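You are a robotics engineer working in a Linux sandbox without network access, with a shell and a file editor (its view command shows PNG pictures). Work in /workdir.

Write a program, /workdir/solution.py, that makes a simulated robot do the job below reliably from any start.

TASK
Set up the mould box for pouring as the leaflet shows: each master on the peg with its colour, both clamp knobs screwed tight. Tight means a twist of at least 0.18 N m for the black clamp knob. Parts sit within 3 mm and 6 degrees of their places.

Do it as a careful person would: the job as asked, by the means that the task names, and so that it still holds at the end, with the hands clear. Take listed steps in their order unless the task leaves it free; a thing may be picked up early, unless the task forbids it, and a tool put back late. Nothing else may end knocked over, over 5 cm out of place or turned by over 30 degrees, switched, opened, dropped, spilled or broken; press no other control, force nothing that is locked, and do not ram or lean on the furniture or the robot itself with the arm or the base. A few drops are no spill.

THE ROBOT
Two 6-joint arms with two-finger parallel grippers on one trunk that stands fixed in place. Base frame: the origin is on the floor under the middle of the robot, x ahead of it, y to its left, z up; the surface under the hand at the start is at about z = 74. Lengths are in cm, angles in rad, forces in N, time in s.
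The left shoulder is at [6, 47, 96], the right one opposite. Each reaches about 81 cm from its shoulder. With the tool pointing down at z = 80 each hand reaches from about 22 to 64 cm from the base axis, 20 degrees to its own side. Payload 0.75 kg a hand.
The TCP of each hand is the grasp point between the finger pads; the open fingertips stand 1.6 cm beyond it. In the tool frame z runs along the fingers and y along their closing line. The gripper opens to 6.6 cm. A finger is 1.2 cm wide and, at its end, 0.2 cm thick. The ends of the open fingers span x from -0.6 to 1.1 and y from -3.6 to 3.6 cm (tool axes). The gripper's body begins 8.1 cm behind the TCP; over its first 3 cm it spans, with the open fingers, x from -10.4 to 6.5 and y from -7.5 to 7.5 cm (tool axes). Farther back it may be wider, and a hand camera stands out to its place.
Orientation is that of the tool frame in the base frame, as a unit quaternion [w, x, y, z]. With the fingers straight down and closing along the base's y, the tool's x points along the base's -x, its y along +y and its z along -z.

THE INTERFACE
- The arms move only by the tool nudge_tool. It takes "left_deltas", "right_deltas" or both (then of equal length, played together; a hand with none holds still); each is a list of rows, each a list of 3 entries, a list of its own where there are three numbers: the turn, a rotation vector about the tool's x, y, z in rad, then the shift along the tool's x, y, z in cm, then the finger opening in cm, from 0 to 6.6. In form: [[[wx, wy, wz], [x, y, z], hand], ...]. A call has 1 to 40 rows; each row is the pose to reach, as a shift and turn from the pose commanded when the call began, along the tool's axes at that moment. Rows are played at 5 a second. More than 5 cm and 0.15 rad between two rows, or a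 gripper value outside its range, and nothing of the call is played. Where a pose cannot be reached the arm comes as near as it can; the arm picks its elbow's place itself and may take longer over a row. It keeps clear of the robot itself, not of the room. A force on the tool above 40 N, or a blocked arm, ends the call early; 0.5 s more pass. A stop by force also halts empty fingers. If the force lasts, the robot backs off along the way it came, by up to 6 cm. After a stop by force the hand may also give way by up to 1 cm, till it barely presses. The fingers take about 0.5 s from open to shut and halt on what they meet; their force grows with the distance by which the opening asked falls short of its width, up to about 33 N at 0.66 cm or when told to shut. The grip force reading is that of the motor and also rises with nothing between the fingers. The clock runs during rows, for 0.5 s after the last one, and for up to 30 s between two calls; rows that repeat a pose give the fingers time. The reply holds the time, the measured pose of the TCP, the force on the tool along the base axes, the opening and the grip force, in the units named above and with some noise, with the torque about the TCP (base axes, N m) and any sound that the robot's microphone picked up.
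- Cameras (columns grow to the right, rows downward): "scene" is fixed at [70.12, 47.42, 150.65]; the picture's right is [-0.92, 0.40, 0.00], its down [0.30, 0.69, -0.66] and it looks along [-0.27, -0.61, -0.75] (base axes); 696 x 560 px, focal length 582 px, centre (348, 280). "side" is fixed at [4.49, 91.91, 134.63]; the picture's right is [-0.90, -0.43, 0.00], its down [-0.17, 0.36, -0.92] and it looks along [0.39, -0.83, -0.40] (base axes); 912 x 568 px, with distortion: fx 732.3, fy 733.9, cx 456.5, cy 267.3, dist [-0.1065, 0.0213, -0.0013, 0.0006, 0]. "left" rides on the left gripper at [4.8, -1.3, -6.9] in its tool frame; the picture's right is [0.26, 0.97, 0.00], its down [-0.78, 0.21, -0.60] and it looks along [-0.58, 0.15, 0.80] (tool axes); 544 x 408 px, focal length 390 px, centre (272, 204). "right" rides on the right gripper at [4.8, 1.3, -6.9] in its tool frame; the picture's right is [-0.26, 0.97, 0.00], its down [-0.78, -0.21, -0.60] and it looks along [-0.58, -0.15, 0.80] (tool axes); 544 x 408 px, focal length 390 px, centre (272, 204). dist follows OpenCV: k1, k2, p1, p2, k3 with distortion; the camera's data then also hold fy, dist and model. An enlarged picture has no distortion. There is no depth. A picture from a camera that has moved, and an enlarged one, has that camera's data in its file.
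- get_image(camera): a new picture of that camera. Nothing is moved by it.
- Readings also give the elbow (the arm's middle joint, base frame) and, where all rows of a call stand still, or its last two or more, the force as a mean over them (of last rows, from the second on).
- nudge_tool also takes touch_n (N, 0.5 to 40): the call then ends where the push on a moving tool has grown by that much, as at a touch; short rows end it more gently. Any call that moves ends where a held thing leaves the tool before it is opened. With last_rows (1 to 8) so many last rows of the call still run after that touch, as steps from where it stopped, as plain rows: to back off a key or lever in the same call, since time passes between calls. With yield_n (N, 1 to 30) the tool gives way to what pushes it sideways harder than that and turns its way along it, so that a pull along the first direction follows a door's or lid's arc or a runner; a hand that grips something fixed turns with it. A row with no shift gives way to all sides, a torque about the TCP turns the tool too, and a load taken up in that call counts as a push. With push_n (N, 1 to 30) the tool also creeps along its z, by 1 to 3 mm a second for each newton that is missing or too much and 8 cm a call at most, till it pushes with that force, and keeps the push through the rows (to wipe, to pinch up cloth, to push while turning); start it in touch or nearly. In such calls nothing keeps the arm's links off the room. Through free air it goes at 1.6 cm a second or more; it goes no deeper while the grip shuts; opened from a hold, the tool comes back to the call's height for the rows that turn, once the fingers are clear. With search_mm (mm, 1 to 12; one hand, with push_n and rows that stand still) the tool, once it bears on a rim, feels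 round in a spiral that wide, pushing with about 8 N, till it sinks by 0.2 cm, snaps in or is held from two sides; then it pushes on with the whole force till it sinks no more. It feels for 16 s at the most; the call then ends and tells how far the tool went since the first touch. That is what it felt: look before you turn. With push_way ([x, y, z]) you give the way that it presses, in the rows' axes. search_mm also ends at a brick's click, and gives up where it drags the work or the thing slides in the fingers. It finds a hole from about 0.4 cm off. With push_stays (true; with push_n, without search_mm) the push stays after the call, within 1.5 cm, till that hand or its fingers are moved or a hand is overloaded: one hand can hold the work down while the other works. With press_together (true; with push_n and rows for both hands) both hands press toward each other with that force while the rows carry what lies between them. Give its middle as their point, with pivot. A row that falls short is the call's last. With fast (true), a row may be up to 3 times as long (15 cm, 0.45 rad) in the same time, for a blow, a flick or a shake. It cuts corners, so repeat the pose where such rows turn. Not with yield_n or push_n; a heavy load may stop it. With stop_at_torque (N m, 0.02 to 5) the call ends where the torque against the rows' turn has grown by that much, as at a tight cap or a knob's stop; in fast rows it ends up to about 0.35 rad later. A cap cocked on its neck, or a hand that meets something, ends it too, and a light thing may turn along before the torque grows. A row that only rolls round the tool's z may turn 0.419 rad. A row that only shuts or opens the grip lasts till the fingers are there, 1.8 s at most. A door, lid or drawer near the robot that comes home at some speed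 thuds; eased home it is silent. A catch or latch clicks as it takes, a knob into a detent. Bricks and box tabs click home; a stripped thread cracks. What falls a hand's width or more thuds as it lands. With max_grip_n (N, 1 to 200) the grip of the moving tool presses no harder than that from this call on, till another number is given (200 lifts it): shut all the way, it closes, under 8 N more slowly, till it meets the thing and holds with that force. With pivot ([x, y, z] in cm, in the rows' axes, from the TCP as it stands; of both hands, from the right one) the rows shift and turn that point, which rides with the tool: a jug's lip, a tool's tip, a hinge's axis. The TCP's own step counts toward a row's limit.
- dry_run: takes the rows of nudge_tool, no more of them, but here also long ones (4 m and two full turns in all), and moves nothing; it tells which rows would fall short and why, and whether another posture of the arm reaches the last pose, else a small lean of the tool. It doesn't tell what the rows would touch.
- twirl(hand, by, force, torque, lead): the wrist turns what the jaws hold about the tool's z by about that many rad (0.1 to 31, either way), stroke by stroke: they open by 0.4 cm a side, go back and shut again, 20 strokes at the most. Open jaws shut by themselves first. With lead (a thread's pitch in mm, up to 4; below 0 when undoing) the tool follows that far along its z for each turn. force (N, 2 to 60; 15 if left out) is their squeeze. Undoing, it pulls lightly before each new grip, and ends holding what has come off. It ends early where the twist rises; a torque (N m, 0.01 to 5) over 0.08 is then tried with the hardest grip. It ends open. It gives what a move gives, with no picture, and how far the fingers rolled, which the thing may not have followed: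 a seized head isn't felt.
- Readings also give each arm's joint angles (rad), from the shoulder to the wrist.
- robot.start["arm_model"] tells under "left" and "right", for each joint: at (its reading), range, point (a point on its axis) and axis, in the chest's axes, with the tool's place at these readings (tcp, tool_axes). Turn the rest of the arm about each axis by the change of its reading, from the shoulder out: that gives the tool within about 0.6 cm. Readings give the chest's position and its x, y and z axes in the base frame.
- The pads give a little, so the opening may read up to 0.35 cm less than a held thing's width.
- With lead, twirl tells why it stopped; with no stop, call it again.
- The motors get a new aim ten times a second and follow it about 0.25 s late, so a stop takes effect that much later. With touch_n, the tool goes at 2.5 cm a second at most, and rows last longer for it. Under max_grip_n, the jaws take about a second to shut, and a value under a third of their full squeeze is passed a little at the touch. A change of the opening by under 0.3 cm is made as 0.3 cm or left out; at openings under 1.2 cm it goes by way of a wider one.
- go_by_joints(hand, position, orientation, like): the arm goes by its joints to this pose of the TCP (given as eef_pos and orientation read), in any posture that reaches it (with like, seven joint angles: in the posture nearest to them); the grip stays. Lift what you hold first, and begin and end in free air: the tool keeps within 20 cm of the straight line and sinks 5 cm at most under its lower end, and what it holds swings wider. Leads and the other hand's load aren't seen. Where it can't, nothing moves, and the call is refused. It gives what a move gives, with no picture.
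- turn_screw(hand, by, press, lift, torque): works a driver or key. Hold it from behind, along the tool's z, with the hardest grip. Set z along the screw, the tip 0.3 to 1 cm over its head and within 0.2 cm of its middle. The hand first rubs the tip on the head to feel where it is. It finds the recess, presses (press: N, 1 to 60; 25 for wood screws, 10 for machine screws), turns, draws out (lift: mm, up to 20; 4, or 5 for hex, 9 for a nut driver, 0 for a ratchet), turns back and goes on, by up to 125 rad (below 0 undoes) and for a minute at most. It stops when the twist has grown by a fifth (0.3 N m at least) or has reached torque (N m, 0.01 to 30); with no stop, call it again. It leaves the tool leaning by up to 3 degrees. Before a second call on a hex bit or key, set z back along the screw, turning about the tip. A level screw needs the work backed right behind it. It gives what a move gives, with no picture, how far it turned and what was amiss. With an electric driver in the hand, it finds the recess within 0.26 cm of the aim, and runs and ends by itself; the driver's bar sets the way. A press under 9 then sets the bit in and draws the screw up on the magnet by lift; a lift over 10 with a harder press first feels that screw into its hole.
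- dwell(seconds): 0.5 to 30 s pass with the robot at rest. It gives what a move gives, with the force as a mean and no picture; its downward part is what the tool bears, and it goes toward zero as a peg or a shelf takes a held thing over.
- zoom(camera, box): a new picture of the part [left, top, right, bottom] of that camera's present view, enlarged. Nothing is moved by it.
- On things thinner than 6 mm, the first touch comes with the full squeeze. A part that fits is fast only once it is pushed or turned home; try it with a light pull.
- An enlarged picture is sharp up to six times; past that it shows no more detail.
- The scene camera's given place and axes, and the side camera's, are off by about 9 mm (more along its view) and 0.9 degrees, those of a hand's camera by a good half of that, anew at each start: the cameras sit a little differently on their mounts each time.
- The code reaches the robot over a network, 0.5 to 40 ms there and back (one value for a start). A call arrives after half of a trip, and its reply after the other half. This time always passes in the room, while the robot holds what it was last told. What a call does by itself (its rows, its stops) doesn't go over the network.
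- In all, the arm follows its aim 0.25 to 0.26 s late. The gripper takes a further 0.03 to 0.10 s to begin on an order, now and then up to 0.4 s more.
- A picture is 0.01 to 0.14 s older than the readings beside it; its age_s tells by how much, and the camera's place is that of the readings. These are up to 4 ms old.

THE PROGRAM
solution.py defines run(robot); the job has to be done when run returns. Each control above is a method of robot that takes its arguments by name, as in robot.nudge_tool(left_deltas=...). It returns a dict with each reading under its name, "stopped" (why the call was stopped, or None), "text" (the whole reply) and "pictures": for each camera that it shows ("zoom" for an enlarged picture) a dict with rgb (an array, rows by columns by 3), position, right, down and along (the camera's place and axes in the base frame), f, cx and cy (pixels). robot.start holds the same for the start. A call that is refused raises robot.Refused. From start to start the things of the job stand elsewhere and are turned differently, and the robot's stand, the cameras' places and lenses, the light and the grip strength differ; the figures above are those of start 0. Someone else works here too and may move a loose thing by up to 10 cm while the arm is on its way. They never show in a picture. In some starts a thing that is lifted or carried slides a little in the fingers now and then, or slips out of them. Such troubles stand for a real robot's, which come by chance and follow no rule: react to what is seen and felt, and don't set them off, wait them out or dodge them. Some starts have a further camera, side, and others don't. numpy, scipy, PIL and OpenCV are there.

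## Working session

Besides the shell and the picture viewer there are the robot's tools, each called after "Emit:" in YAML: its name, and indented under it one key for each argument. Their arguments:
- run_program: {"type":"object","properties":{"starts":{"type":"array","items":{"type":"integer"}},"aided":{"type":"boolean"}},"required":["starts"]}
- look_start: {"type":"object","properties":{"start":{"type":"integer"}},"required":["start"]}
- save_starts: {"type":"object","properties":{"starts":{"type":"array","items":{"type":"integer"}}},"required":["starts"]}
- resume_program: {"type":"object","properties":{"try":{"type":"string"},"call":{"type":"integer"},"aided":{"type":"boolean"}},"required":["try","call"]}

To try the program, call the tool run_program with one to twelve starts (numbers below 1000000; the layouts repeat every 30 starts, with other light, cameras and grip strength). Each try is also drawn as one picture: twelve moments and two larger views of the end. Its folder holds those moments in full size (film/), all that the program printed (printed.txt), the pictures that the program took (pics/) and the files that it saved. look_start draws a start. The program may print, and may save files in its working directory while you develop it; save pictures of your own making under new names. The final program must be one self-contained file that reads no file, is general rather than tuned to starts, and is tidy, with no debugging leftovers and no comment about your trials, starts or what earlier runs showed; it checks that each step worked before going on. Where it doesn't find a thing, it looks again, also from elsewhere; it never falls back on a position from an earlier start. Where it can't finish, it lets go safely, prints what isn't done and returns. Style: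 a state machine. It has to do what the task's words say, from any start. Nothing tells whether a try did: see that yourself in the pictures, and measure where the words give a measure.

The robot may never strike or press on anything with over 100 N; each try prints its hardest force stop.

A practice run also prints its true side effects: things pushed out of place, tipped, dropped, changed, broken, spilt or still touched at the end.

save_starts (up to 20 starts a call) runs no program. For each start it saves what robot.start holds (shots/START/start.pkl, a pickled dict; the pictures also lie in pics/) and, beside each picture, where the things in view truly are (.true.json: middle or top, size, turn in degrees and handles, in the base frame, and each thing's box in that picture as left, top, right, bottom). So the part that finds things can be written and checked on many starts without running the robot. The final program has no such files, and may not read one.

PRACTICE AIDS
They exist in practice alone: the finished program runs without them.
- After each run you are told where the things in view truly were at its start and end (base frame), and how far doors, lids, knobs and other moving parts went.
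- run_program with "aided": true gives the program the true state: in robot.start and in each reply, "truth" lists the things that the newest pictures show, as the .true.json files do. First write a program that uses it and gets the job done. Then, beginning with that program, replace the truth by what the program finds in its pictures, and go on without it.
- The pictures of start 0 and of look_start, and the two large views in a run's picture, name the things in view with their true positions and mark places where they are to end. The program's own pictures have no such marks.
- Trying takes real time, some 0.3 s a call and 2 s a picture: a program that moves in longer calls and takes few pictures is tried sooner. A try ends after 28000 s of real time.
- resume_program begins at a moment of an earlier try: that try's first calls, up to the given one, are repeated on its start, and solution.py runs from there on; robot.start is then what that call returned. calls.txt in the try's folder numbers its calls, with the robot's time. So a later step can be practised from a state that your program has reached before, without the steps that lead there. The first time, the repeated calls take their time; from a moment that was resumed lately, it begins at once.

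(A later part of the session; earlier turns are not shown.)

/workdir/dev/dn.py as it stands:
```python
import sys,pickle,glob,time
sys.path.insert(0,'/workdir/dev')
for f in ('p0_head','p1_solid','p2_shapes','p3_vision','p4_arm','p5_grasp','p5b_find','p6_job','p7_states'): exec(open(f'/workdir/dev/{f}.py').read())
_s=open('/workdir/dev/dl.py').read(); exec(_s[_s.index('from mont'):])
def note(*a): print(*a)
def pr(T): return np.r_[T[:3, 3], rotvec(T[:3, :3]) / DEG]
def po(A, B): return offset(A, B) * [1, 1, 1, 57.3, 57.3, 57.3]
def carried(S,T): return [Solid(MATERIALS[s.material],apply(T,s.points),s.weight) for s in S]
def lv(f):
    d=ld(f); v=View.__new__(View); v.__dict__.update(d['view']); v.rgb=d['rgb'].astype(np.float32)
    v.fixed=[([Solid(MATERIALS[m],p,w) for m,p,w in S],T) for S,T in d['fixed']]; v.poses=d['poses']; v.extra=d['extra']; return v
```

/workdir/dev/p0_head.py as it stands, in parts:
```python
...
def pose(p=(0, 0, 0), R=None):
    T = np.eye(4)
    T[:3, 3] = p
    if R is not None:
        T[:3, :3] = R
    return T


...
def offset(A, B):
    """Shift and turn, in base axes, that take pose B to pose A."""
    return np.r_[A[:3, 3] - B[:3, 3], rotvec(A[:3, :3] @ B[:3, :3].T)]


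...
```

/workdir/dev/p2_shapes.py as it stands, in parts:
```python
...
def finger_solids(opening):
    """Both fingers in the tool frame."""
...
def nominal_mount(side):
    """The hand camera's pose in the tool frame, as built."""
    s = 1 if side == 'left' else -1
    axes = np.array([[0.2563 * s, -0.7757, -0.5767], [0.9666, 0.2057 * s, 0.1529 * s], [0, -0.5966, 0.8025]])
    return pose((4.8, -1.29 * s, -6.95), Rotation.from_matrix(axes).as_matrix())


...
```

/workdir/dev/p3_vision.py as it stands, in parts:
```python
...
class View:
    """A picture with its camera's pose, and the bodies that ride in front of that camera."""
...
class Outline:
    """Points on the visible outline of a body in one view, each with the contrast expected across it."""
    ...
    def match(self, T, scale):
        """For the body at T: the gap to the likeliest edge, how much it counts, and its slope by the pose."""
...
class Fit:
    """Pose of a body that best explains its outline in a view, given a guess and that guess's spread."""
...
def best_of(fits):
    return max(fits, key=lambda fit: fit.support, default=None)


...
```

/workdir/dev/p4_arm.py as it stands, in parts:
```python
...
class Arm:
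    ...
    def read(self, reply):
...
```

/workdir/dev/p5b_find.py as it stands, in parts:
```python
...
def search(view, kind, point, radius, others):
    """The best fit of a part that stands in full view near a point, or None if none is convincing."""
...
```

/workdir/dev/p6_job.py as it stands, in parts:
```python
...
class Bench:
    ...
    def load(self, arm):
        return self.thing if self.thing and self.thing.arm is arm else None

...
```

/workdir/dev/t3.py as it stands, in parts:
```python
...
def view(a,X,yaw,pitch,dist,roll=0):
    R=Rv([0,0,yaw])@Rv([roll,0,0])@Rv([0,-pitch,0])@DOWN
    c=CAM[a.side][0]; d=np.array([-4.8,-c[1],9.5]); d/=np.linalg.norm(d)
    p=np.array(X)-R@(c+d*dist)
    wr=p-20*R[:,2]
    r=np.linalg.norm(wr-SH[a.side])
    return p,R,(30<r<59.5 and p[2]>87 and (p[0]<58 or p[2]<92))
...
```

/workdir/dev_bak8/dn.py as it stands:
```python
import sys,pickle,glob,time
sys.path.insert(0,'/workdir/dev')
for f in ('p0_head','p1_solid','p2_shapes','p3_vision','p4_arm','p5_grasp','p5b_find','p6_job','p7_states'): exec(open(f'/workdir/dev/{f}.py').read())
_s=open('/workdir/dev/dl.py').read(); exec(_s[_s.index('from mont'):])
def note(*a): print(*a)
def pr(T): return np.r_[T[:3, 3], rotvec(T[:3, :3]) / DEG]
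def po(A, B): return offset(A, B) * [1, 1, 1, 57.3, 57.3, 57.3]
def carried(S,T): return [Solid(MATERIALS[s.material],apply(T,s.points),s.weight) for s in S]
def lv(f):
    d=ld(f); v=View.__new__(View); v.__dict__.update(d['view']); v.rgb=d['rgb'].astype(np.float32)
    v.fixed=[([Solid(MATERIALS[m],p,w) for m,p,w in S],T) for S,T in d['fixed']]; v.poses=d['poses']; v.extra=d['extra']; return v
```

```bash
cd /workdir; W=190 ./l 035_start64 715 800 "trim\|convincing\|[0-9] base \|near base\|measure\|watch\|==" | head -40; echo; grep -h "PECK knob" runs/03[345]*/log.txt | sed 's/  */ /g;s/\[ /[/g' | cut -c1-170 | head -40
```

```text
 723.0 slid? [1. 1.] [-0. -0.03 0.16 1.33 5.76 -0.05]
 723.0 SEEN [0.36 -0.04 2.11 2.94 -4.79 0.07] depth [-0.71 -0.71] true [0.19 -0.05 2.4 -0. -0. -120.]
 737.6 again [0.03 0.01 1.18 0.19 0.55 0.35] [-0.4, -2.2, 0.5]
 738.7 PECK knob 0 [0. 0.] [0.06 -0.08 1.99 -0.19 0.27 0.14] -> [0.08 -0.02 1.1 -0. 0.41 0.26] [-2.8, -4.3, 0.5]
 738.7 SEEN [-0.06 0.09 1.15 0.35 0.77 1.79] depth [0.25 0.25] true [-0.09 0.1 0.9 -0. -0. -119.]
 743.5 SEEN [0.07 -0.03 2.7 0.05 -0.03 -0.32] depth [-1.3 -1.3] true [-0.03 -0.12 2.9 -0. -0. -121.]
 751.9 PECK knob 1 [0. 0.] [0.02 -0.04 1.65 -0.75 -0.06 0.11] -> [0.08 -0.02 1.16 -0.49 -0.02 0.22] [-0.5, -0.3, 5.0]
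 751.9 SEEN [0.08 -0.07 1.19 -0.63 -0.07 -0.21] depth [0.21 0.21] true [-0.02 0.03 1.1 -0. -0. -121.]
 754.7 SEEN [-0.13 -0.13 2.65 0.06 -0.08 -0.15] depth [-1.25 -1.25] true [-0.17 -0.11 2.7 -0. -0. -121.]
 760.2 again [0.03 0.12 1.22 0.21 0.3 -0.01] [-2.0, -2.8, 3.3]
 761.2 PECK knob 2 [0. 0.13] [0.09 -0.09 2.21 -0.65 0.11 0.02] -> [0.04 0.11 1.21 0.05 0.32 -0.] [0.8, 0.8, 1.9]
 761.2 SEEN [0.04 0.15 1.14 0.02 0.36 -0.01] depth [0.26 0.26] true [-0.02 0.17 1. -0. -0. -121.]
 763.2 SEEN [-0.01 0.22 2.58 0.22 0.3 0.32] depth [-1.18 -1.18] true [-0.09 0.1 2.8 -0. -0. -121.]
 767.3 PECK knob 3 [0. -0.13] [0.03 -0.22 2.05 -0.1 -0.07 -0.] -> [-0.04 -0.26 1.17 0.28 0.2 0.1] [-0.6, -1.9, 7.4]
 767.3 SEEN [-0.12 -0.29 1.36 0.29 0.39 -1.36] depth [0.04 0.04] true [-0.17 -0.25 1.4 -0. -0. -121.]
 767.3 SETBACK the knob does not go in
 779.9 seat [-8.45 0. 6. 0. 0. 60.] 0.0
 789.5 SEEN [0.25 0.08 2.22 -0.61 -0.3 0.39] depth [-0.82 -0.82] true [0.31 0.11 2.3 -0. -0. -120.]
 795.8 PECK knob 0 [0. 0.] [-0.03 0.01 1.38 0.23 -0.1 0.16] -> [0.02 -0.1 0.65 -0.25 -0.02 0.18] [-4.0, -5.5, 0.3]
 795.8 SEEN [0.04 -0.13 0.72 -0.13 -0.02 -0.6] depth [0.68 0.68] true [0.02 -0.03 0.7 -0. -0. -119.]
 795.8 home [0.04 -0.13 0.72 -0.13 -0.02 -0.6] [-4.0, -5.5, 0.3]

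 580.2 PECK knob 0 [0. 0.] [-0.01 0.06 1.68 0.34 -0.07 0.38] -> [-0.1 -0.02 0.77 -0.16 0.2 0.43] [-0.7, -2.7, 1.4]
 818.9 PECK knob 0 [0. 0.] [0.05 -0.04 1.73 0.28 -0.13 -0.42] -> [-0.03 0.07 0.79 0.75 0.66 -0.39] [1.0, -0.2, 2.5]
 606.2 PECK knob 0 [0. 0.] [0.05 -0.05 1.71 -0.72 -0.29 0.14] -> [-0.1 -0. 0.58 -0.34 0.37 0.24] [1.2, 1.3, 5.9]
 865.3 PECK knob 0 [0. 0.] [0.02 0.05 1.5 0.39 -0.27 -0.54] -> [-0.04 -0.03 0.59 0.17 -0.14 -0.55] [1.9, 3.8, 9.4]
 500.0 PECK knob 0 [0. 0.] [0.08 -0.06 1.83 0.14 -0.21 0. ] -> [-0.17 0.04 1.08 0.5 0.7 -0.1 ] [-2.4, -5.3, 9.0]
 741.6 PECK knob 0 [0. 0.] [0.01 0.02 1.58 -0.15 0.02 0.06] -> [-0.01 -0. 0.63 -0.73 -0.04 0.04] [-2.3, -4.2, 8.1]
 494.6 PECK knob 0 [0. 0.] [0.19 0.08 1.94 0.66 -0.67 -0.78] -> [-0.13 -0.04 0.71 -0.3 0.63 -0.72] [1.7, 1.5, 1.7]
 733.6 PECK knob 0 [0. 0.] [0.01 -0.01 1.38 -0.01 0.06 -0.34] -> [-0.01 -0.03 0.6 -0.2 0.25 -0.33] [1.7, 4.1, 5.9]
 543.8 PECK knob 0 [0. 0.] [0.06 -0.01 1.68 -0.07 -0.27 0.18] -> [-0.13 0.02 0.61 0.08 0.85 0.19] [1.8, 2.0, 0.8]
 776.0 PECK knob 0 [0. 0.] [-0.1 -0.07 2.15 -0.09 0.17 -0.1 ] -> [-0.04 0.15 0.6 0.83 -0.63 -0.08] [1.2, 3.4, 3.5]
 888.2 PECK knob 0 [0. 0.] [0.11 0.18 2.21 -0.38 -0.77 -0.45] -> [-0.06 -0.05 0.5 -1.63 -0.14 -0.36] [-1.6, -5.2, 4.8]
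1134.4 PECK knob 0 [0. 0.] [0.18 -0.05 2.11 -0.55 -0.45 -0.22] -> [-0.05 0.07 0.62 0.1 0.83 -0.24] [-0.8, -0.7, 0.3]
 507.8 PECK knob 0 [0. 0.] [-0.04 0.07 1.19 0.49 -0.39 0.45] -> [-0.17 -0.01 0.83 0.55 -0.07 0.3 ] [-2.2, -4.8, 0.7]
 758.8 PECK knob 0 [-0. -0.] [0.09 0.16 2.16 0.29 -0.44 0.03] -> [0.26 0.08 1.98 0.29 -0.44 -0.28] [-1.6, -3.7, 16.3]
 772.4 PECK knob 1 [0. -0.] [0.09 0.16 2.03 0.03 -0.66 0.23] -> [0.05 0.09 1.89 -0.13 -0.46 0.23] [-0.2, -4.1, 12.6]
 784.6 PECK knob 2 [-0.02 0.07] [0.15 0.28 2.28 0.56 -0.76 -0.14] -> [0.17 0.3 1.88 0.56 -0.76 -0.13] [-1.4, -4.0, 10.0]
 796.3 PECK knob 3 [-0.03 -0.06] [0.07 0.02 1.99 0.1 -0.68 -0.07] -> [0.05 -0.03 1.77 -0.03 -0.59 -0.07] [-3.9, -5.5, 12.0]
 824.6 PECK knob 0 [0. 0.] [0.11 0.13 1.99 0.01 -0.31 0.05] -> [0.14 0.16 1.94 0.01 -0.31 0.05] [-2.5, -8.1, 17.1]
 835.8 PECK knob 1 [-0. 0.] [0.06 0.05 1.87 0.19 -0.14 -0.05] -> [0.06 0.1 1.87 0.33 -0.21 -0.05] [0.5, -1.1, 9.5]
 870.3 PECK knob 0 [-0. -0.] [0.07 0.08 1.78 0.49 -0.38 0.09] -> [0.12 0.1 1.75 0.38 -0.42 0.34] [-0.9, -3.9, 16.1]
 880.5 PECK knob 1 [0. -0.] [0.05 0.08 1.93 0.05 -0.07 0.04] -> [0.06 0.09 1.92 -0.09 0. 0.04] [-1.2, -4.8, 14.4]
 891.0 PECK knob 2 [-0.04 0.06] [0.07 0.18 1.99 0.24 -0.33 0.11] -> [0.02 0.23 1.98 0.09 -0.25 0.11] [-2.3, -6.8, 11.8]
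 900.8 PECK knob 3 [-0.01 -0.07] [0.03 0.12 2.17 0.22 0.19 0.04] -> [0.05 0.11 1.84 0.07 0.26 0.04] [-0.7, -2.5, 16.0]
 932.0 PECK knob 0 [0. 0.] [0.09 0.08 1.84 -0.23 -0.92 0.13] -> [0.15 0.19 1.77 -0.19 -1.03 0.02] [-1.7, -5.4, 14.3]
 946.6 PECK knob 1 [-0. 0.] [0.06 0.11 2.04 0.41 -0.5 0.33] -> [0.05 -0.01 1.71 -0.07 -0.53 0.43] [-2.9, -5.9, 11.7]
 960.9 PECK knob 2 [0.05 -0.05] [0.17 0.12 2.27 0.25 -0.78 0.1 ] -> [0.16 0.03 1.77 -0.19 -0.56 0.05] [-2.5, -7.6, 14.0]
 974.9 PECK knob 3 [-0. 0.07] [0.06 0.13 1.91 0.19 -0.11 0.01] -> [0.07 0.12 1.75 -0.03 -0.18 0.01] [-1.3, -2.2, 11.7]
1006.3 PECK knob 0 [-0. -0.] [0.03 0.17 1.96 0.38 0.03 -0.14] -> [0.07 0.24 1.91 0.28 -0. -0.4 ] [-3.6, -7.5, 17.7]
1016.3 PECK knob 1 [0. 0.] [0.08 0.12 1.96 0.24 -0.03 -0.05] -> [0.1 0.15 1.9 0.1 0.05 -0.15] [-3.9, -6.1, 14.4]
1026.5 PECK knob 2 [-0.06 0.04] [0.03 0.22 1.99 0.46 0.08 -0.33] -> [0.04 0.23 1.99 0.43 0.19 -0.33] [-2.5, -5.5, 12.6]
1040.1 PECK knob 3 [0.02 -0.07] [0.08 0.11 2.17 0.63 -0.15 0.16] -> [0.16 0.06 1.96 0.41 0.14 0.16] [-2.1, -9.0, 14.7]
1069.6 PECK knob 0 [0. 0.] [0.03 0.1 2.02 0.14 -0.25 0.01] -> [0.13 0.24 1.89 -0.07 -0.32 -0.11] [-3.1, -10.0, 17.3]
1080.2 PECK knob 1 [-0. -0.] [0.09 0.14 1.97 0.31 -0.33 -0.14] -> [0.15 0.17 1.98 0.2 -0.37 0.01] [-2.7, -9.5, 13.7]
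1109.9 PECK knob 0 [-0. -0.] [0.04 0.08 1.71 0.2 0.29 -0.1 ] -> [0.04 0.08 1.73 0.16 0.4 0. ] [-3.5, -8.7, 15.7]
1119.4 PECK knob 1 [0. 0.] [0.09 0.12 2. 0.2 -0.22 0.02] -> [0.13 0.13 1.91 0.16 -0.11 0.02] [-2.0, -6.1, 12.0]
1129.1 PECK knob 2 [-0.07 0.02] [-0.06 0.16 1.93 0.72 -0.41 -0.12] -> [-0.04 0.2 1.86 0.83 -0.38 -0.12] [-0.8, -2.0, 10.7]
1159.3 PECK knob 0 [0. 0.] [0.08 0.11 2.11 0.36 -0.06 -0.17] -> [0.08 0.13 1.72 -0.04 0.05 -0.17] [-2.4, -7.6, 13.0]
1167.5 PECK knob 1 [-0. -0.] [0.05 0.08 1.94 0.3 -0.28 0.02] -> [0.13 0.22 1.93 0.58 -0.43 0.02] [-1.9, -5.1, 11.8]
1195.1 PECK knob 0 [0. -0.] [0.08 0.15 2.01 0.21 -0.11 0.35] -> [0.1 0.18 1.99 0.31 -0.07 0.35] [-0.9, -1.5, 16.2]
1203.8 PECK knob 1 [0. 0.] [0.09 0.1 1.89 0.21 -0.15 0.28] -> [0.1 0.15 1.88 0.32 -0.11 0.28] [-1.0, -4.1, 14.3]
```

```bash
cd /workdir; W=190 ./l 035_start66 640 780 "trim\|convincing\|[0-9] base \|near base\|watch" | head -60
```

```text
 644.0 trace 2 7 9 4 4 7 4 7 8
 644.9 wrung 0.09 rod [0.31 -0.07 2.43] w 2.71 twist -0.0 roll 0.62 turned 20.621 true [0.4 66.] [29.7 -1.1 138.]
 644.9 == screw call 537 cpu 101 v171
 660.1 STOPPED nudge_tool stopped in row 12 (right hand): the torque grew by the amount asked; the commanded pose is now the measured one
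 660.1 turned rod [0.94 -0.21 2.45] w 2.75 twist -0.09 roll -1.621 turned 22.621 true [0.4 20.] [29.6 -1.2 138.]
 660.1 == tighten call 548 cpu 103 v172
 674.6 trace 3 3 1 4 3 8 5 2 1
 675.5 wrung 0.08 rod [0.34 0.1 2.32] w 2.73 twist 0.013 roll 0.63 turned 22.621 true [0.4 -2.] [29.2 -1.7 142.]
 675.5 == screw call 568 cpu 105 v173
 690.4 STOPPED nudge_tool stopped in row 13 (right hand): the held thing left the tool; the commanded pose is now the measured one
 690.4 SETBACK stopped in row 13 (right hand): the held thing left the tool; the commanded pose is now the measured one
 690.4 == recover call 577 cpu 105 v174
 702.9 == bring_base call 582 cpu 105 v174
 702.9 == resume call 582 cpu 105 v174
 702.9 == revisit call 582 cpu 105 v174
 711.8 == check call 584 cpu 106 v174
 711.8 measure knob [0.75 0.85] [0.05 -0.15 0.14 0.02 0.04 -6.2] [-0.05 0.02 0.04]
 711.8 CHECK knob [-0.05 -0.12 0.18 -0.11 -0.08 -6.17] [0.18 0.18] true [0.01 -0.08 0.4 0. 0. -67.]
 711.8 == screw call 587 cpu 108 v177
 727.2 STOPPED nudge_tool stopped in row 16 (right hand): the torque grew by the amount asked; the commanded pose is now the measured one
 727.2 turned rod [0.29 0.04 2.43] w 2.77 twist -0.049 roll -0.933 turned 24.621 true [0.3 179.] [29.1 -1.9 144.]
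 727.2 == tighten call 598 cpu 108 v178
 741.1 trace 3 5 2 4 0 11 5 9 11
 742.0 wrung 0.11 rod [0.38 0.05 2.31] w 2.73 twist -0.007 roll 0.604 turned 24.621 true [0.3 153.] [29.2 -2.1 144.]
 742.0 == screw call 617 cpu 111 v179
 756.6 STOPPED nudge_tool stopped in row 13 (right hand): the held thing left the tool; the commanded pose is now the measured one
 756.6 SETBACK stopped in row 13 (right hand): the held thing left the tool; the commanded pose is now the measured one
 756.6 == recover call 626 cpu 111 v180
 769.4 == bring_base call 631 cpu 112 v180
 769.4 == resume call 631 cpu 112 v180
 769.4 == revisit call 631 cpu 112 v180
 778.8 == check call 633 cpu 112 v180
 778.8 measure knob [0.39 1.] [-0.01 -0.05 0.09 -0.01 -0.01 0.17] [-0.04 0.01 0.06]
 778.8 slid? [0.39 1.] [-0.17 -0.14 0.21 -4.54 8.23 2.42]
 778.8 SETBACK the knob is not to be seen in its place
 778.8 == recover call 635 cpu 116 v183
```

```bash
cd /workdir; for r in 035_start66 035_start64 035_start63; do echo $r; grep -h "turned\|trace" runs/$r/log.txt | sed 's/  */ /g;s/\[ /[/g' | cut -c1-150 | head -17; done
```

```text
035_start66
 550.9 turned rod [0.67 0.17 2.48] w 2.6 twist -0.06 roll 2.18 turned 5.027 true [0.6 -52. ] [29.9 -0.9 136. ]
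 563.4 turned rod [0.43 -0.01 2.44] w 2.65 twist -0.099 roll -1.638 turned 7.027 true [0.6 -110. ] [29.9 -0.9 136. ]
 576.0 turned rod [0.22 -0.12 2.44] w 2.69 twist -0.118 roll -1.471 turned 9.027 true [0.5 175. ] [29.8 -1. 137. ]
 588.5 turned rod [0.24 -0.2 2.4 ] w 2.6 twist -0.11 roll -1.703 turned 11.027 true [0.5 110. ] [29.7 -1.1 138. ]
 611.3 turned rod [0.06 -0.38 2.43] w 2.75 twist 0.02 roll 2.74 turned 16.621 true [0.4 154. ] [29.7 -1. 137. ]
 622.9 turned rod [0.26 -0.18 2.42] w 2.77 twist -0.008 roll -2.355 turned 18.621 true [0.4 116. ] [29.7 -1. 137. ]
 630.2 turned rod [0.14 -0.22 2.42] w 2.75 twist -0.05 roll -2.442 turned 20.621 true [0.4 92. ] [29.7 -1. 137. ]
 644.0 trace 2 7 9 4 4 7 4 7 8
 644.9 wrung 0.09 rod [0.31 -0.07 2.43] w 2.71 twist -0.0 roll 0.62 turned 20.621 true [0.4 66. ] [29.7 -1.1 138. ]
 660.1 turned rod [0.94 -0.21 2.45] w 2.75 twist -0.09 roll -1.621 turned 22.621 true [0.4 20. ] [29.6 -1.2 138. ]
 674.6 trace 3 3 1 4 3 8 5 2 1
 675.5 wrung 0.08 rod [0.34 0.1 2.32] w 2.73 twist 0.013 roll 0.63 turned 22.621 true [0.4 -2. ] [29.2 -1.7 142. ]
 727.2 turned rod [0.29 0.04 2.43] w 2.77 twist -0.049 roll -0.933 turned 24.621 true [0.3 179. ] [29.1 -1.9 144. ]
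 741.1 trace 3 5 2 4 0 11 5 9 11
 742.0 wrung 0.11 rod [0.38 0.05 2.31] w 2.73 twist -0.007 roll 0.604 turned 24.621 true [0.3 153. ] [29.2 -2.1 144. ]
1046.8 turned rod [0.72 0.02 2.45] w 2.81 twist 0.059 roll 2.746 turned 5.581 true [0.2 140. ] [29. -2.3 146. ]
1068.1 turned rod [0.45 0.42 2.48] w 2.75 twist -0.043 roll 0.709 turned 9.127 true [0.2 -52. ] [28.8 -2.6 148. ]
035_start64
 524.4 turned rod [0.28 0.03 2.56] w 2.75 twist 0.047 roll 2.738 turned 5.592 true [0.5 -76. ] [29.1 -5.5 -101. ]
 545.6 turned rod [0.48 0.01 2.21] w 2.75 twist 0.028 roll 2.758 turned 11.179 true [0.4 -46. ] [29.1 -5.5 -101. ]
 563.5 turned rod [0.42 0.13 2.27] w 2.86 twist -0.017 roll 2.768 turned 16.763 true [0.3 -2. ] [29.1 -5.5 -102. ]
 585.8 turned rod [0.41 0.05 2.27] w 2.75 twist 0.013 roll 2.752 turned 22.349 true [0.2 45. ] [29.1 -5.5 -102. ]
 603.3 turned rod [0.38 0.04 2.27] w 2.82 twist 0.067 roll 2.759 turned 27.929 true [0.2 85. ] [29.1 -5.5 -102. ]
 625.8 turned rod [0.46 0.07 2.01] w 2.75 twist 0.058 roll 2.753 turned 33.514 true [0.1 135. ] [29.1 -5.5 -102. ]
 645.7 turned rod [0.23 0.21 2.07] w 2.86 twist -0.118 roll 1.637 turned 37.968 true [0. -119.] [29. -5.5 -102. ]
 664.5 trace 15 11 14 15 13 18 19 22 32 24 31 24 28 28 33 32 38
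 665.5 wrung 0.38 rod [-0.09 -0.05 2.04] w 2.72 twist -0.009 roll 0.739 turned 37.968 true [0. -136.] [28.9 -5.5 -103. ]
 682.7 trace 28 28 34 31 23 29 19 20 18 13 26 34 30 34 32 36 38
 683.6 wrung 0.38 rod [0.35 -0.16 2.16] w 2.72 twist -0.012 roll -0.76 turned 37.968 true [0. -140.] [28.9 -5.5 -103. ]
 697.0 trace 24 28 19 21 15 28 24 30 35 34 46
 697.9 wrung 0.46 rod [0.63 -0.07 2.11] w 2.72 twist -0.019 roll -2.32 turned 37.968 true [0. -141.] [28.8 -5.5 -103. ]
 816.6 turned rod [0.38 0.01 2.66] w 2.75 twist 0.031 roll 2.813 turned 5.588 true [0.5 -72. ] [28.8 -5.6 -103. ]
 835.2 turned rod [0.32 0.05 2.55] w 2.75 twist 0.06 roll 2.751 turned 11.173 true [0.5 -35. ] [28.8 -5.6 -103. ]
 857.4 turned rod [0.4 -0.01 2.34] w 2.82 twist -0.019 roll 2.758 turned 16.765 true [0.4 5. ] [28.8 -5.5 -103. ]
 878.4 turned rod [0.4 0.04 2.21] w 2.75 twist 0.033 roll 2.743 turned 22.346 true [0.3 53. ] [28.9 -5.5 -103. ]
035_start63
 577.8 turned rod [0.35 0.07 2.17] w 2.82 twist 0.034 roll 2.735 turned 5.59 true [0.6 -82. ] [28.7 -6.3 40. ]
 601.5 turned rod [0.39 0.06 2.43] w 2.77 twist 0.058 roll 2.74 turned 11.176 true [0.5 -33. ] [28.7 -6.3 40. ]
 623.2 turned rod [0.36 0.04 2.43] w 2.85 twist 0.048 roll 2.752 turned 16.766 true [0.4 10. ] [28.8 -6.3 40. ]
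 646.0 turned rod [0.32 -0. 2.3 ] w 2.77 twist 0.061 roll 2.768 turned 22.36 true [0.3 56. ] [28.8 -6.2 40. ]
 671.3 turned rod [0.31 0.02 2.02] w 2.83 twist 0.036 roll 2.746 turned 27.946 true [0.2 96. ] [28.8 -6.2 40. ]
 694.9 turned rod [0.33 -0.02 2.5 ] w 2.77 twist 0.068 roll 2.752 turned 33.533 true [0.1 146. ] [28.8 -6.2 41. ]
 713.9 turned rod [0.38 0.06 1.89] w 2.83 twist 0.027 roll 2.747 turned 39.114 true [0. -173.] [28.8 -6.2 41. ]
 729.9 turned rod [0.27 0.11 2.03] w 2.77 twist -0.1 roll -0.439 turned 41.513 true [0. 59.] [28.9 -6.3 40. ]
 742.8 trace 13 14 18 22 24 27 28 29 30 39
 743.7 wrung 0.39 rod [0.25 0.18 2.27] w 2.75 twist -0.031 roll 0.487 turned 41.513 true [0. 43.] [28.9 -6.4 39. ]
 750.0 trace 35 39
 750.9 wrung 0.39 rod [0.43 -0.05 1.92] w 2.7 twist 0.041 roll -1.16 turned 41.513 true [0. 42.] [28.9 -6.5 39. ]
 758.0 trace 36 39
 758.9 wrung 0.39 rod [0.46 -0. 2.25] w 2.75 twist 0.015 roll -2.57 turned 41.513 true [0. 40.] [28.9 -6.5 39. ]
 811.9 turned rod [0.35 0.07 2.39] w 2.78 twist 0.027 roll 2.727 turned 5.582 true [0.5 -80. ] [28.8 -6.5 39. ]
 835.0 turned rod [0.38 0.03 2.42] w 2.85 twist 0.077 roll 2.746 turned 11.164 true [0.4 -40. ] [28.8 -6.5 39. ]
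 857.1 turned rod [0.34 0.03 2.41] w 2.77 twist 0.032 roll 2.75 turned 16.753 true [0.3 3. ] [28.8 -6.5 39. ]
```

```bash
cd /workdir; W=170 ./l 035_start66 518 632 "trim\|convincing\|STOPPED" | head -40; ls runs/035_start66/v1[56]*.jpg | xargs -n1 basename | tr '\n' ' '; grep -h "mount\|zero" runs/035_start6[346]/log.txt | sed 's/  */ /g;s/array//g' | cut -c1-220; ls runs/035_start66/pics | wc -l;  ls runs/035_start66/pics | tail -5
```

```text
 521.1 base 0.961 403 [0.22 -0.16 -0.2 0.26 -0.6 0.25]
 521.1 == insert call 433 cpu 87 v157
 522.0 base 0.907 670 [0.21 -0.11 -0.17 0.15 -0.5 0.3]
 522.0 near base 0.695 311 [-0.06 0.14 0.18 0.12 0.26 0.08] [0.11 0.05 0.18]
 522.0 measure knob [0.93 0.61] [0.01 0.01 -0.05 0.01 -0.02 0.12] [0.09 -0.02 -0.16]
 522.0 slid? [0.92 0.64] [-0.11 -0.04 0.17 0.63 -0.61 0.1]
 522.0 SEEN [0.11 0.02 2.47 -0.76 0.07 -0.38] depth [-1.07 -1.07] true [0.16 0.29 2.8 -0. -0. -120.]
 530.1 again [0.01 0.05 1.18 -0.34 0.35 0.01] [-1.3, -5.5, 2.7]
 531.0 PECK knob 0 [0. 0.] [0.02 0.06 1.76 -0.08 0.14 0.01] -> [-0. -0.13 0.81 -0.83 0.64 -0.1] [0.3, -0.8, 1.5]
 531.0 base 0.922 639 [0.17 -0.15 -0.33 -0.15 -0.2 -0.1]
 531.0 near base 0.749 308 [-0.12 0.05 0.2 0.06 0.21 0.12] [0.11 0.05 0.16]
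 531.0 measure knob [0.93 0.82] [-0.01 -0. 0.02 0.02 -0.02 -0.02] [0.05 -0.01 -0.08]
 531.0 SEEN [0.01 -0.06 0.89 -0.77 0.58 -0.16] depth [0.51 0.51] true [0.08 0. 1. -0. -0. -120.]
 531.0 == seat_part call 446 cpu 91 v163
 531.0 home [0.01 -0.06 0.89 -0.77 0.58 -0.16] [0.3, -0.8, 1.5]
 532.7 == screw call 447 cpu 91 v163
 536.1 base 0.899 620 [0.18 -0.06 -0.3 0.01 -0.2 -0.19]
 536.1 near base 0.662 343 [-0.65 0.16 0.12 0.05 0.09 0.03] [0.04 0.1 0.16]
 550.9 turned rod [0.67 0.17 2.48] w 2.6 twist -0.06 roll 2.18 turned 5.027 true [0.6 -52.] [29.9 -0.9 136.]
 555.1 base 0.936 615 [0.56 -0.17 -0.21 0.07 0.06 1.25]
 555.1 near base 0.756 400 [-0.72 0.11 0.23 0.37 -0.55 -0.2] [0.03 0.09 0.15]
 563.4 turned rod [0.43 -0.01 2.44] w 2.65 twist -0.099 roll -1.638 turned 7.027 true [0.6 -110.] [29.9 -0.9 136.]
 565.6 base 0.954 620 [0.68 -0.17 -0.23 -0.58 0.66 0.42]
 565.6 near base 0.817 273 [-0.72 0.16 0.24 -0. -0.28 -0.12] [0.04 0.09 0.15]
 576.0 turned rod [0.22 -0.12 2.44] w 2.69 twist -0.118 roll -1.471 turned 9.027 true [0.5 175.] [29.8 -1. 137.]
 578.4 base 0.964 622 [0.64 -0.29 -0.24 0.07 0.31 0.86]
 578.4 near base 0.708 313 [-0.69 0.18 0.27 -0.04 -0.33 -0.09] [0.04 0.09 0.15]
 588.5 turned rod [0.24 -0.2 2.4] w 2.6 twist -0.11 roll -1.703 turned 11.027 true [0.5 110.] [29.7 -1.1 138.]
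 590.7 base 0.953 621 [0.61 -0.3 -0.28 0.01 0.36 0.85]
 590.7 near base 0.684 335 [-0.65 0.2 0.27 -0.05 -0.41 0.05] [0.04 0.09 0.15]
 611.3 turned rod [0.06 -0.38 2.43] w 2.75 twist 0.02 roll 2.74 turned 16.621 true [0.4 154.] [29.7 -1. 137.]
 615.7 base 0.937 626 [0.65 -0.02 -0.26 0.23 0.3 -0.94]
 615.7 near base 0.741 375 [-0.65 0.17 0.24 0.11 -0.51 -0.] [0.04 0.09 0.15]
 622.9 turned rod [0.26 -0.18 2.42] w 2.77 twist -0.008 roll -2.355 turned 18.621 true [0.4 116.] [29.7 -1. 137.]
 625.0 base 0.935 627 [0.65 -0.17 -0.27 -0.16 0.62 -0.03]
 625.0 near base 0.768 316 [-0.64 0.16 0.28 -0.09 -0.3 -0.] [0.04 0.09 0.15]
 630.2 turned rod [0.14 -0.22 2.42] w 2.75 twist -0.05 roll -2.442 turned 20.621 true [0.4 92.] [29.7 -1. 137.]
 630.2 == tighten call 518 cpu 99 v170
v150_near.jpg v151_far.jpg v152_base.jpg v153_knob.jpg v154_knob.jpg v155_held.jpg v156_base.jpg v157_base.jpg v158_near.jpg v159_far.jpg v160_base.jpg v161_near.jpg v162_far.jpg v163_base.jpg v164_base.jpg v165_base.jpg v166_base.jpg v167_base.jpg v168_base.jpg v169_base.jpg  2.2 mount left [ 0.06 0.16 0.3 0. -0.01 -0. ] 0.906
 6.4 mount right [ 0.06 -0.54 0.1 -0. 0. -0. ] 0.982
 112.5 zero [([ 0.83, -0.15, -0.17, -1.82, -1.99, -1.6 ]), ([-1.55, -0.79, 0.21, 3.04, -0.42, -1.64])] [30.13 0.37 75.4 0. 0. 38.19] [29.3 0.4 75.4 0. 0. 39. ]
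 729.9 STOPPED nudge_tool stopped in row 20 (right hand): the torque grew by the amount asked; the commanded pose is now the measured one
 952.5 STOPPED nudge_tool stopped in row 3 (right hand): the torque grew by the amount asked; the commanded pose is now the measured one
 2.6 mount left [ 0.36 -0.6 -0.79 0. -0. -0. ] 0.888
 5.5 mount left [ 0.36 -0.6 -0.79 0. -0. -0. ] 0.996
 8.9 mount right [-0.88 0.14 0.91 0. -0. 0. ] 0.996
 86.7 zero [([-0.35, -0.31, -0. , 1.76, -1.85, -1.44]), ([-0.27, -0.39, 0.38, -1. , -0.58, 0.85])] [ 29.03 0.57 75.4 -0. -0. -102.46] [ 28.5 0.8 75.4 -0. -0. -102. ]
 645.7 STOPPED nudge_tool stopped in row 36 (right hand): the torque grew by the amount asked; the commanded pose is now the measured one
 951.0 STOPPED nudge_tool stopped in row 13 (right hand): the torque grew by the amount asked; the commanded pose is now the measured one
 3.2 mount left [-0.54 0.05 -0.46 0. -0. 0. ] 1.0
 6.2 mount right [-0. -0.3 -0.55 0.01 0. 0.01] 0.907
 83.1 zero [([-0.48, -0.16, 0.18, -1.14, -0.24, 1.73]), ([-0.17, -0.54, -0.53, -0.54, 0.39, -2.08])] [ 29.9 2.44 75.4 0. 0. 135.22] [ 29.3 2.1 75.4 0. 0. 135. ]
 550.9 STOPPED nudge_tool stopped in row 40 (right hand): the torque grew by the amount asked; the commanded pose is now the measured one
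 563.4 STOPPED nudge_tool stopped in row 11 (right hand): the torque grew by the amount asked; the commanded pose is now the measured one
 576.0 STOPPED nudge_tool stopped in row 12 (right hand): the torque grew by the amount asked; the commanded pose is now the measured one
 588.5 STOPPED nudge_tool stopped in row 11 (right hand): the torque grew by the amount asked; the commanded pose is now the measured one
 622.9 STOPPED nudge_tool stopped in row 7 (right hand): the torque grew by the amount asked; the commanded pose is now the measured one
 630.2 STOPPED nudge_tool stopped in row 6 (right hand): the torque grew by the amount asked; the commanded pose is now the measured one
 660.1 STOPPED nudge_tool stopped in row 12 (right hand): the torque grew by the amount asked; the commanded pose is now the measured one
 727.2 STOPPED nudge_tool stopped in row 16 (right hand): the torque grew by the amount asked; the commanded pose is now the measured one
1068.1 STOPPED nudge_tool stopped in row 28 (right hand): the torque grew by the amount asked; the commanded pose is now the measured one
1087.1 STOPPED nudge_tool stopped in row 29 (right hand): the torque grew by the amount asked; the commanded pose is now the measured one
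1103.5 STOPPED nudge_tool stopped in row 19 (right hand): the torque grew by the amount asked; the commanded pose is now the measured one
1123.1 STOPPED nudge_tool stopped in row 28 (right hand): the torque grew by the amount asked; the commanded pose is now the measured one
1140.3 STOPPED nudge_tool stopped in row 25 (right hand): the torque grew by the amount asked; the commanded pose is now the measured one
988
992_right.png
994_left.json
994_left.png
998_right.json
998_right.png
```

```bash
cd /workdir; grep -h "mount" runs/03[2345]*/log.txt | sed 's/  */ /g;s/\[ /[/' | awk '{print $3,$NF}' | tr '\n' ';'; ls runs/035_start66/pics | sort -n | head -12; head -30 dev/rp.py
```

```text
left 0.969;right 0.989;nudge_tool one;nudge_tool one;left 0.993;right 1.0;nudge_tool one;nudge_tool one;nudge_tool one;nudge_tool one;nudge_tool one;left 0.992;right 0.977;nudge_tool one;nudge_tool one;nudge_tool one;nudge_tool one;nudge_tool one;left 0.954;right 0.992;nudge_tool one;nudge_tool one;left 1.0;right 0.981;nudge_tool one;nudge_tool one;left 0.903;right 0.975;left 0.891;left 1.0;right 1.0;left 0.947;right 0.989;nudge_tool one;nudge_tool one;left 1.0;right 0.907;nudge_tool one;nudge_tool one;nudge_tool one;nudge_tool one;nudge_tool one;left 0.912;right 0.989;nudge_tool one;nudge_tool one;left 0.859;left 0.958;right 0.985;nudge_tool one;nudge_tool one;left 0.985;right 1.0;nudge_tool one;nudge_tool one;left 0.906;right 0.982;nudge_tool one;nudge_tool one;left 0.888;left 0.996;right 0.996;nudge_tool one;nudge_tool one;left 0.947;right 0.992;nudge_tool one;nudge_tool one;nudge_tool one;nudge_tool one;nudge_tool one;nudge_tool one;nudge_tool one;nudge_tool one;nudge_tool one;nudge_tool one;left 1.0;right 0.907;nudge_tool one;nudge_tool one;nudge_tool one;nudge_tool one;nudge_tool one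;nudge_tool one;nudge_tool one;nudge_tool one;nudge_tool one;nudge_tool one;nudge_tool one;nudge_tool one;nudge_tool one;left 0.859;left 0.958;right 0.989;left 0.992;right 1.0;nudge_tool one;nudge_tool one;000_left.json
000_left.png
000_right.json
000_right.png
000_scene.json
000_scene.png
000_side.json
000_side.png
002_left.json
002_left.png
005_right.json
005_right.png
# offline replay of measure
import re,sys,os
exec(open('/workdir/dev/dn.py').read())
np.set_printoptions(precision=2,suppress=True,linewidth=220)
def show(*a,**k): pass
VERB=[0]
def note(*a):
    if VERB[0]: print('     ',*[round(float(x),2) if isinstance(x,(float,np.floating)) else x for x in a])
def nums(s): return np.array([float(x) for x in re.findall(r'-?\d+\.?\d*(?:e-?\d+)?',s)])
def cases(run):
    d=glob.glob(f'/workdir/runs/{run}*')[0]; v=0; out=[]; side=None; seat=None; state=None; fresh=False; cur=None
    for l in open(d+'/log.txt'):
        t,l=l.strip().split(' ',1)
        m=re.match(r'== (\w+) call \d+ cpu \d+ v(\d+)',l)
        if m: state=m[1]; v=int(m[2]); continue
        if l.startswith('plan '): side='left' if ' left ' in l else 'right'; fresh=True
        if l.startswith('seat '): s=nums(l); seat=flat(*s[:3],s[5]*DEG); rise=s[6]
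        if l.startswith('base '): vb=v; v+=1
        if l.startswith('measure '):
            cur=dict(run=run,dir=d,t=float(t),vb=vb,v=v,side=side,seat=seat,placed=state=='check',fresh=fresh,truth=None,old=None,kind=re.match(r'measure ([a-z ]+?) \[',l)[1]); v+=2; fresh=False; out.append(cur)
        if (l.startswith('SEEN') or l.startswith('CHECK')) and 'true [' in l:
            cur['truth']=nums(l.split('true')[1]); cur['old']=nums(l[l.index('['):l.index(']')])
    return out
class MArm:
    def __init__(s,side): s.side=side; s.skew=np.zeros(3); s.sign=1 if side=='left' else -1
    def look(s,*a): return s.view
def bench():
    b=Job.__new__(Job); b.arms={s:MArm(s) for s in ('left','right')}; b.loose=[]; b.thing=None; b.base_known=True; b.setbacks=0; return b
def setup(b,c):
    f=lambda n,name: f"{c['dir']}/v{n:03d}_{name}.pkl"
```

```bash
cd /workdir; cat dev/dn.py; cat > dev/m1.py <<'E'
exec(open('/workdir/dev/dn.py').read())
import json
from PIL import Image
np.set_printoptions(precision=2,suppress=True,linewidth=220)
def getview(run,side,k=0):
    d=glob.glob(f'/workdir/runs/{run}*')[0]
    fs=sorted(glob.glob(f'{d}/pics/*_{side}.png'),key=lambda f:int(f.split('/')[-1].split('_')[0]))[1+k]
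    j=json.load(open(fs[:-3]+'json'))
    j['rgb']=np.array(Image.open(fs).convert('RGB'))
    return View(j,nominal_mount(side),[])
def fitm(view,w=6.59):
    fingers = finger_solids(w)
    starts = [pose((x, y, z)) for x in (-0.6, 0, 0.6) for y in (-0.25, 0.25) for z in (-0.8, 0, 0.8)]
    return [Fit(view, fingers, np.eye(4), [0.5, 0.5, 0.6, 0.006, 0.006, 0.006], (), (30, 14, 6, 3), T) for T in starts]
def draw(view,T,w=6.59):
    im=np.clip(view.rgb,0,255).astype(np.uint8)[:,:,::-1].copy()
    o=Outline(view,finger_solids(w),T,spacing=6); o.search(3); g,m,_=o.match(T,1.2)
    for u,gg,mm in zip(o.pixel,g,m): cv2.circle(im,tuple(np.round(u*8).astype(int)),9,(0,255,0) if abs(gg)<1.5 and mm>.08 else (255,0,255),-1,cv2.LINE_AA,3)
    return im
if __name__=='__main__':
    ims=[]
    for run,side,k in (('035_start66','right',0),('035_start63','left',0),('034_start67','left',0),('035_start68','left',1)):
        v=getview(run,side,k); F=fitm(v); b=best_of(F)
        print(run,side,sorted([round(f.support,2) for f in F])[::-1][:8],offset(b.T,np.eye(4))*[1,1,1,57,57,57]); ims.append(draw(v,b.T))
    cv2.imwrite('/workdir/pics/a.png',np.vstack([np.hstack(ims[:2]),np.hstack(ims[2:])]))
E
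python3 dev/m1.py
```

```text
import sys,pickle,glob,time
sys.path.insert(0,'/workdir/dev')
for f in ('p0_head','p1_solid','p2_shapes','p3_vision','p4_arm','p5_grasp','p5b_find','p6_job','p7_states'): exec(open(f'/workdir/dev/{f}.py').read())
_s=open('/workdir/dev/dl.py').read(); exec(_s[_s.index('from mont'):])
def note(*a): print(*a)
def pr(T): return np.r_[T[:3, 3], rotvec(T[:3, :3]) / DEG]
def po(A, B): return offset(A, B) * [1, 1, 1, 57.3, 57.3, 57.3]
def carried(S,T): return [Solid(MATERIALS[s.material],apply(T,s.points),s.weight) for s in S]
def lv(f):
    d=ld(f); v=View.__new__(View); v.__dict__.update(d['view']); v.rgb=d['rgb'].astype(np.float32)
    v.fixed=[([Solid(MATERIALS[m],p,w) for m,p,w in S],T) for S,T in d['fixed']]; v.poses=d['poses']; v.extra=d['extra']; return v
035_start66 right [0.91, 0.91, 0.91, 0.91, 0.91, 0.91, 0.91, 0.91] [-0.   -0.3  -0.55  0.39  0.13  0.78]
035_start63 left [0.91, 0.91, 0.91, 0.91, 0.91, 0.9, 0.9, 0.9] [ 0.06  0.16  0.3   0.22 -0.33 -0.27]
034_start67 left [0.92, 0.92, 0.92, 0.92, 0.92, 0.92, 0.92, 0.92] [ 0.45 -0.29 -0.47 -0.43 -0.29  0.11]
035_start68 left [0.96, 0.96, 0.96, 0.96, 0.85, 0.85, 0.53, 0.52] [ 0.19 -0.58 -0.31  0.25 -0.56 -0.1 ]
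```

View /workdir/pics/a.png

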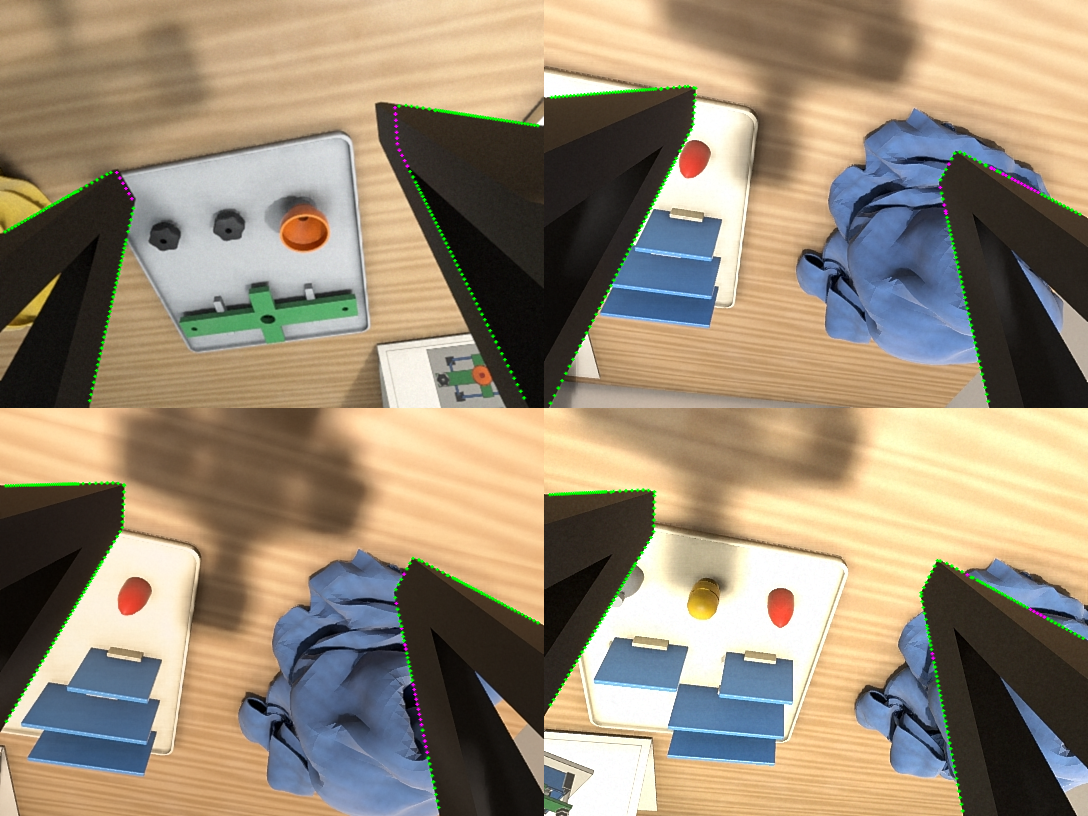

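```bash
cd /workdir; cat > dev/m2.py <<'E'
__name__='x'
exec(open('/workdir/dev/m1.py').read())
v=getview('035_start66','right'); fingers=finger_solids(6.59); print(v.f,v.size)
for rot in (0.006,0.012,0.03):
  F=[Fit(v,fingers,np.eye(4),[0.5,0.5,0.6,rot,rot,rot],(),(14,6,3),pose((x,y,z))) for x in (-1,-.5,0,.5,1) for y in (-1,-0.5,0,.5,1) for z in (-1.2,-.4,.4,1.2)]
  F.sort(key=lambda f:-f.support)
  for f in F[:3]: print(rot,round(f.support,3),f.count,offset(f.T,np.eye(4))*[1,1,1,57,57,57])
b=F[0]
cv2.imwrite('/workdir/pics/a.png',np.hstack([draw(v,b.T),cv2.resize(draw(v,b.T)[80:216,340:476],None,fx=3,fy=3)]))
E
python3 dev/m2.py; cat runs/035_start66/pics/005_right.json | cut -c1-600
```

```text
390.4 [544 408]
0.006 1.0 269 [-0.17 -0.61  0.02 -0.03  0.12 -0.65]
0.006 1.0 269 [-0.17 -0.61  0.02 -0.03  0.11 -0.64]
0.006 1.0 272 [-0.17 -0.61  0.02 -0.03  0.1  -0.64]
0.012 1.0 273 [-0.17 -0.61  0.02 -0.06  0.13 -0.68]
0.012 1.0 269 [-0.17 -0.61  0.02 -0.06  0.12 -0.67]
0.012 1.0 268 [-0.17 -0.61  0.02 -0.05  0.11 -0.66]
0.03 1.0 271 [-0.17 -0.61  0.02 -0.06  0.12 -0.67]
0.03 1.0 271 [-0.17 -0.61  0.02 -0.06  0.12 -0.67]
0.03 1.0 273 [-0.17 -0.61  0.02 -0.05  0.13 -0.67]
{"position": [28.56, -34.6, 102.69], "right": [0.2547, 0.967, 0.0053], "down": [0.7757, -0.2076, 0.5959], "along": [0.5773, -0.1478, -0.803], "f": 390.4, "cx": 272.0, "cy": 204.0, "age_s": 0.107}
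```

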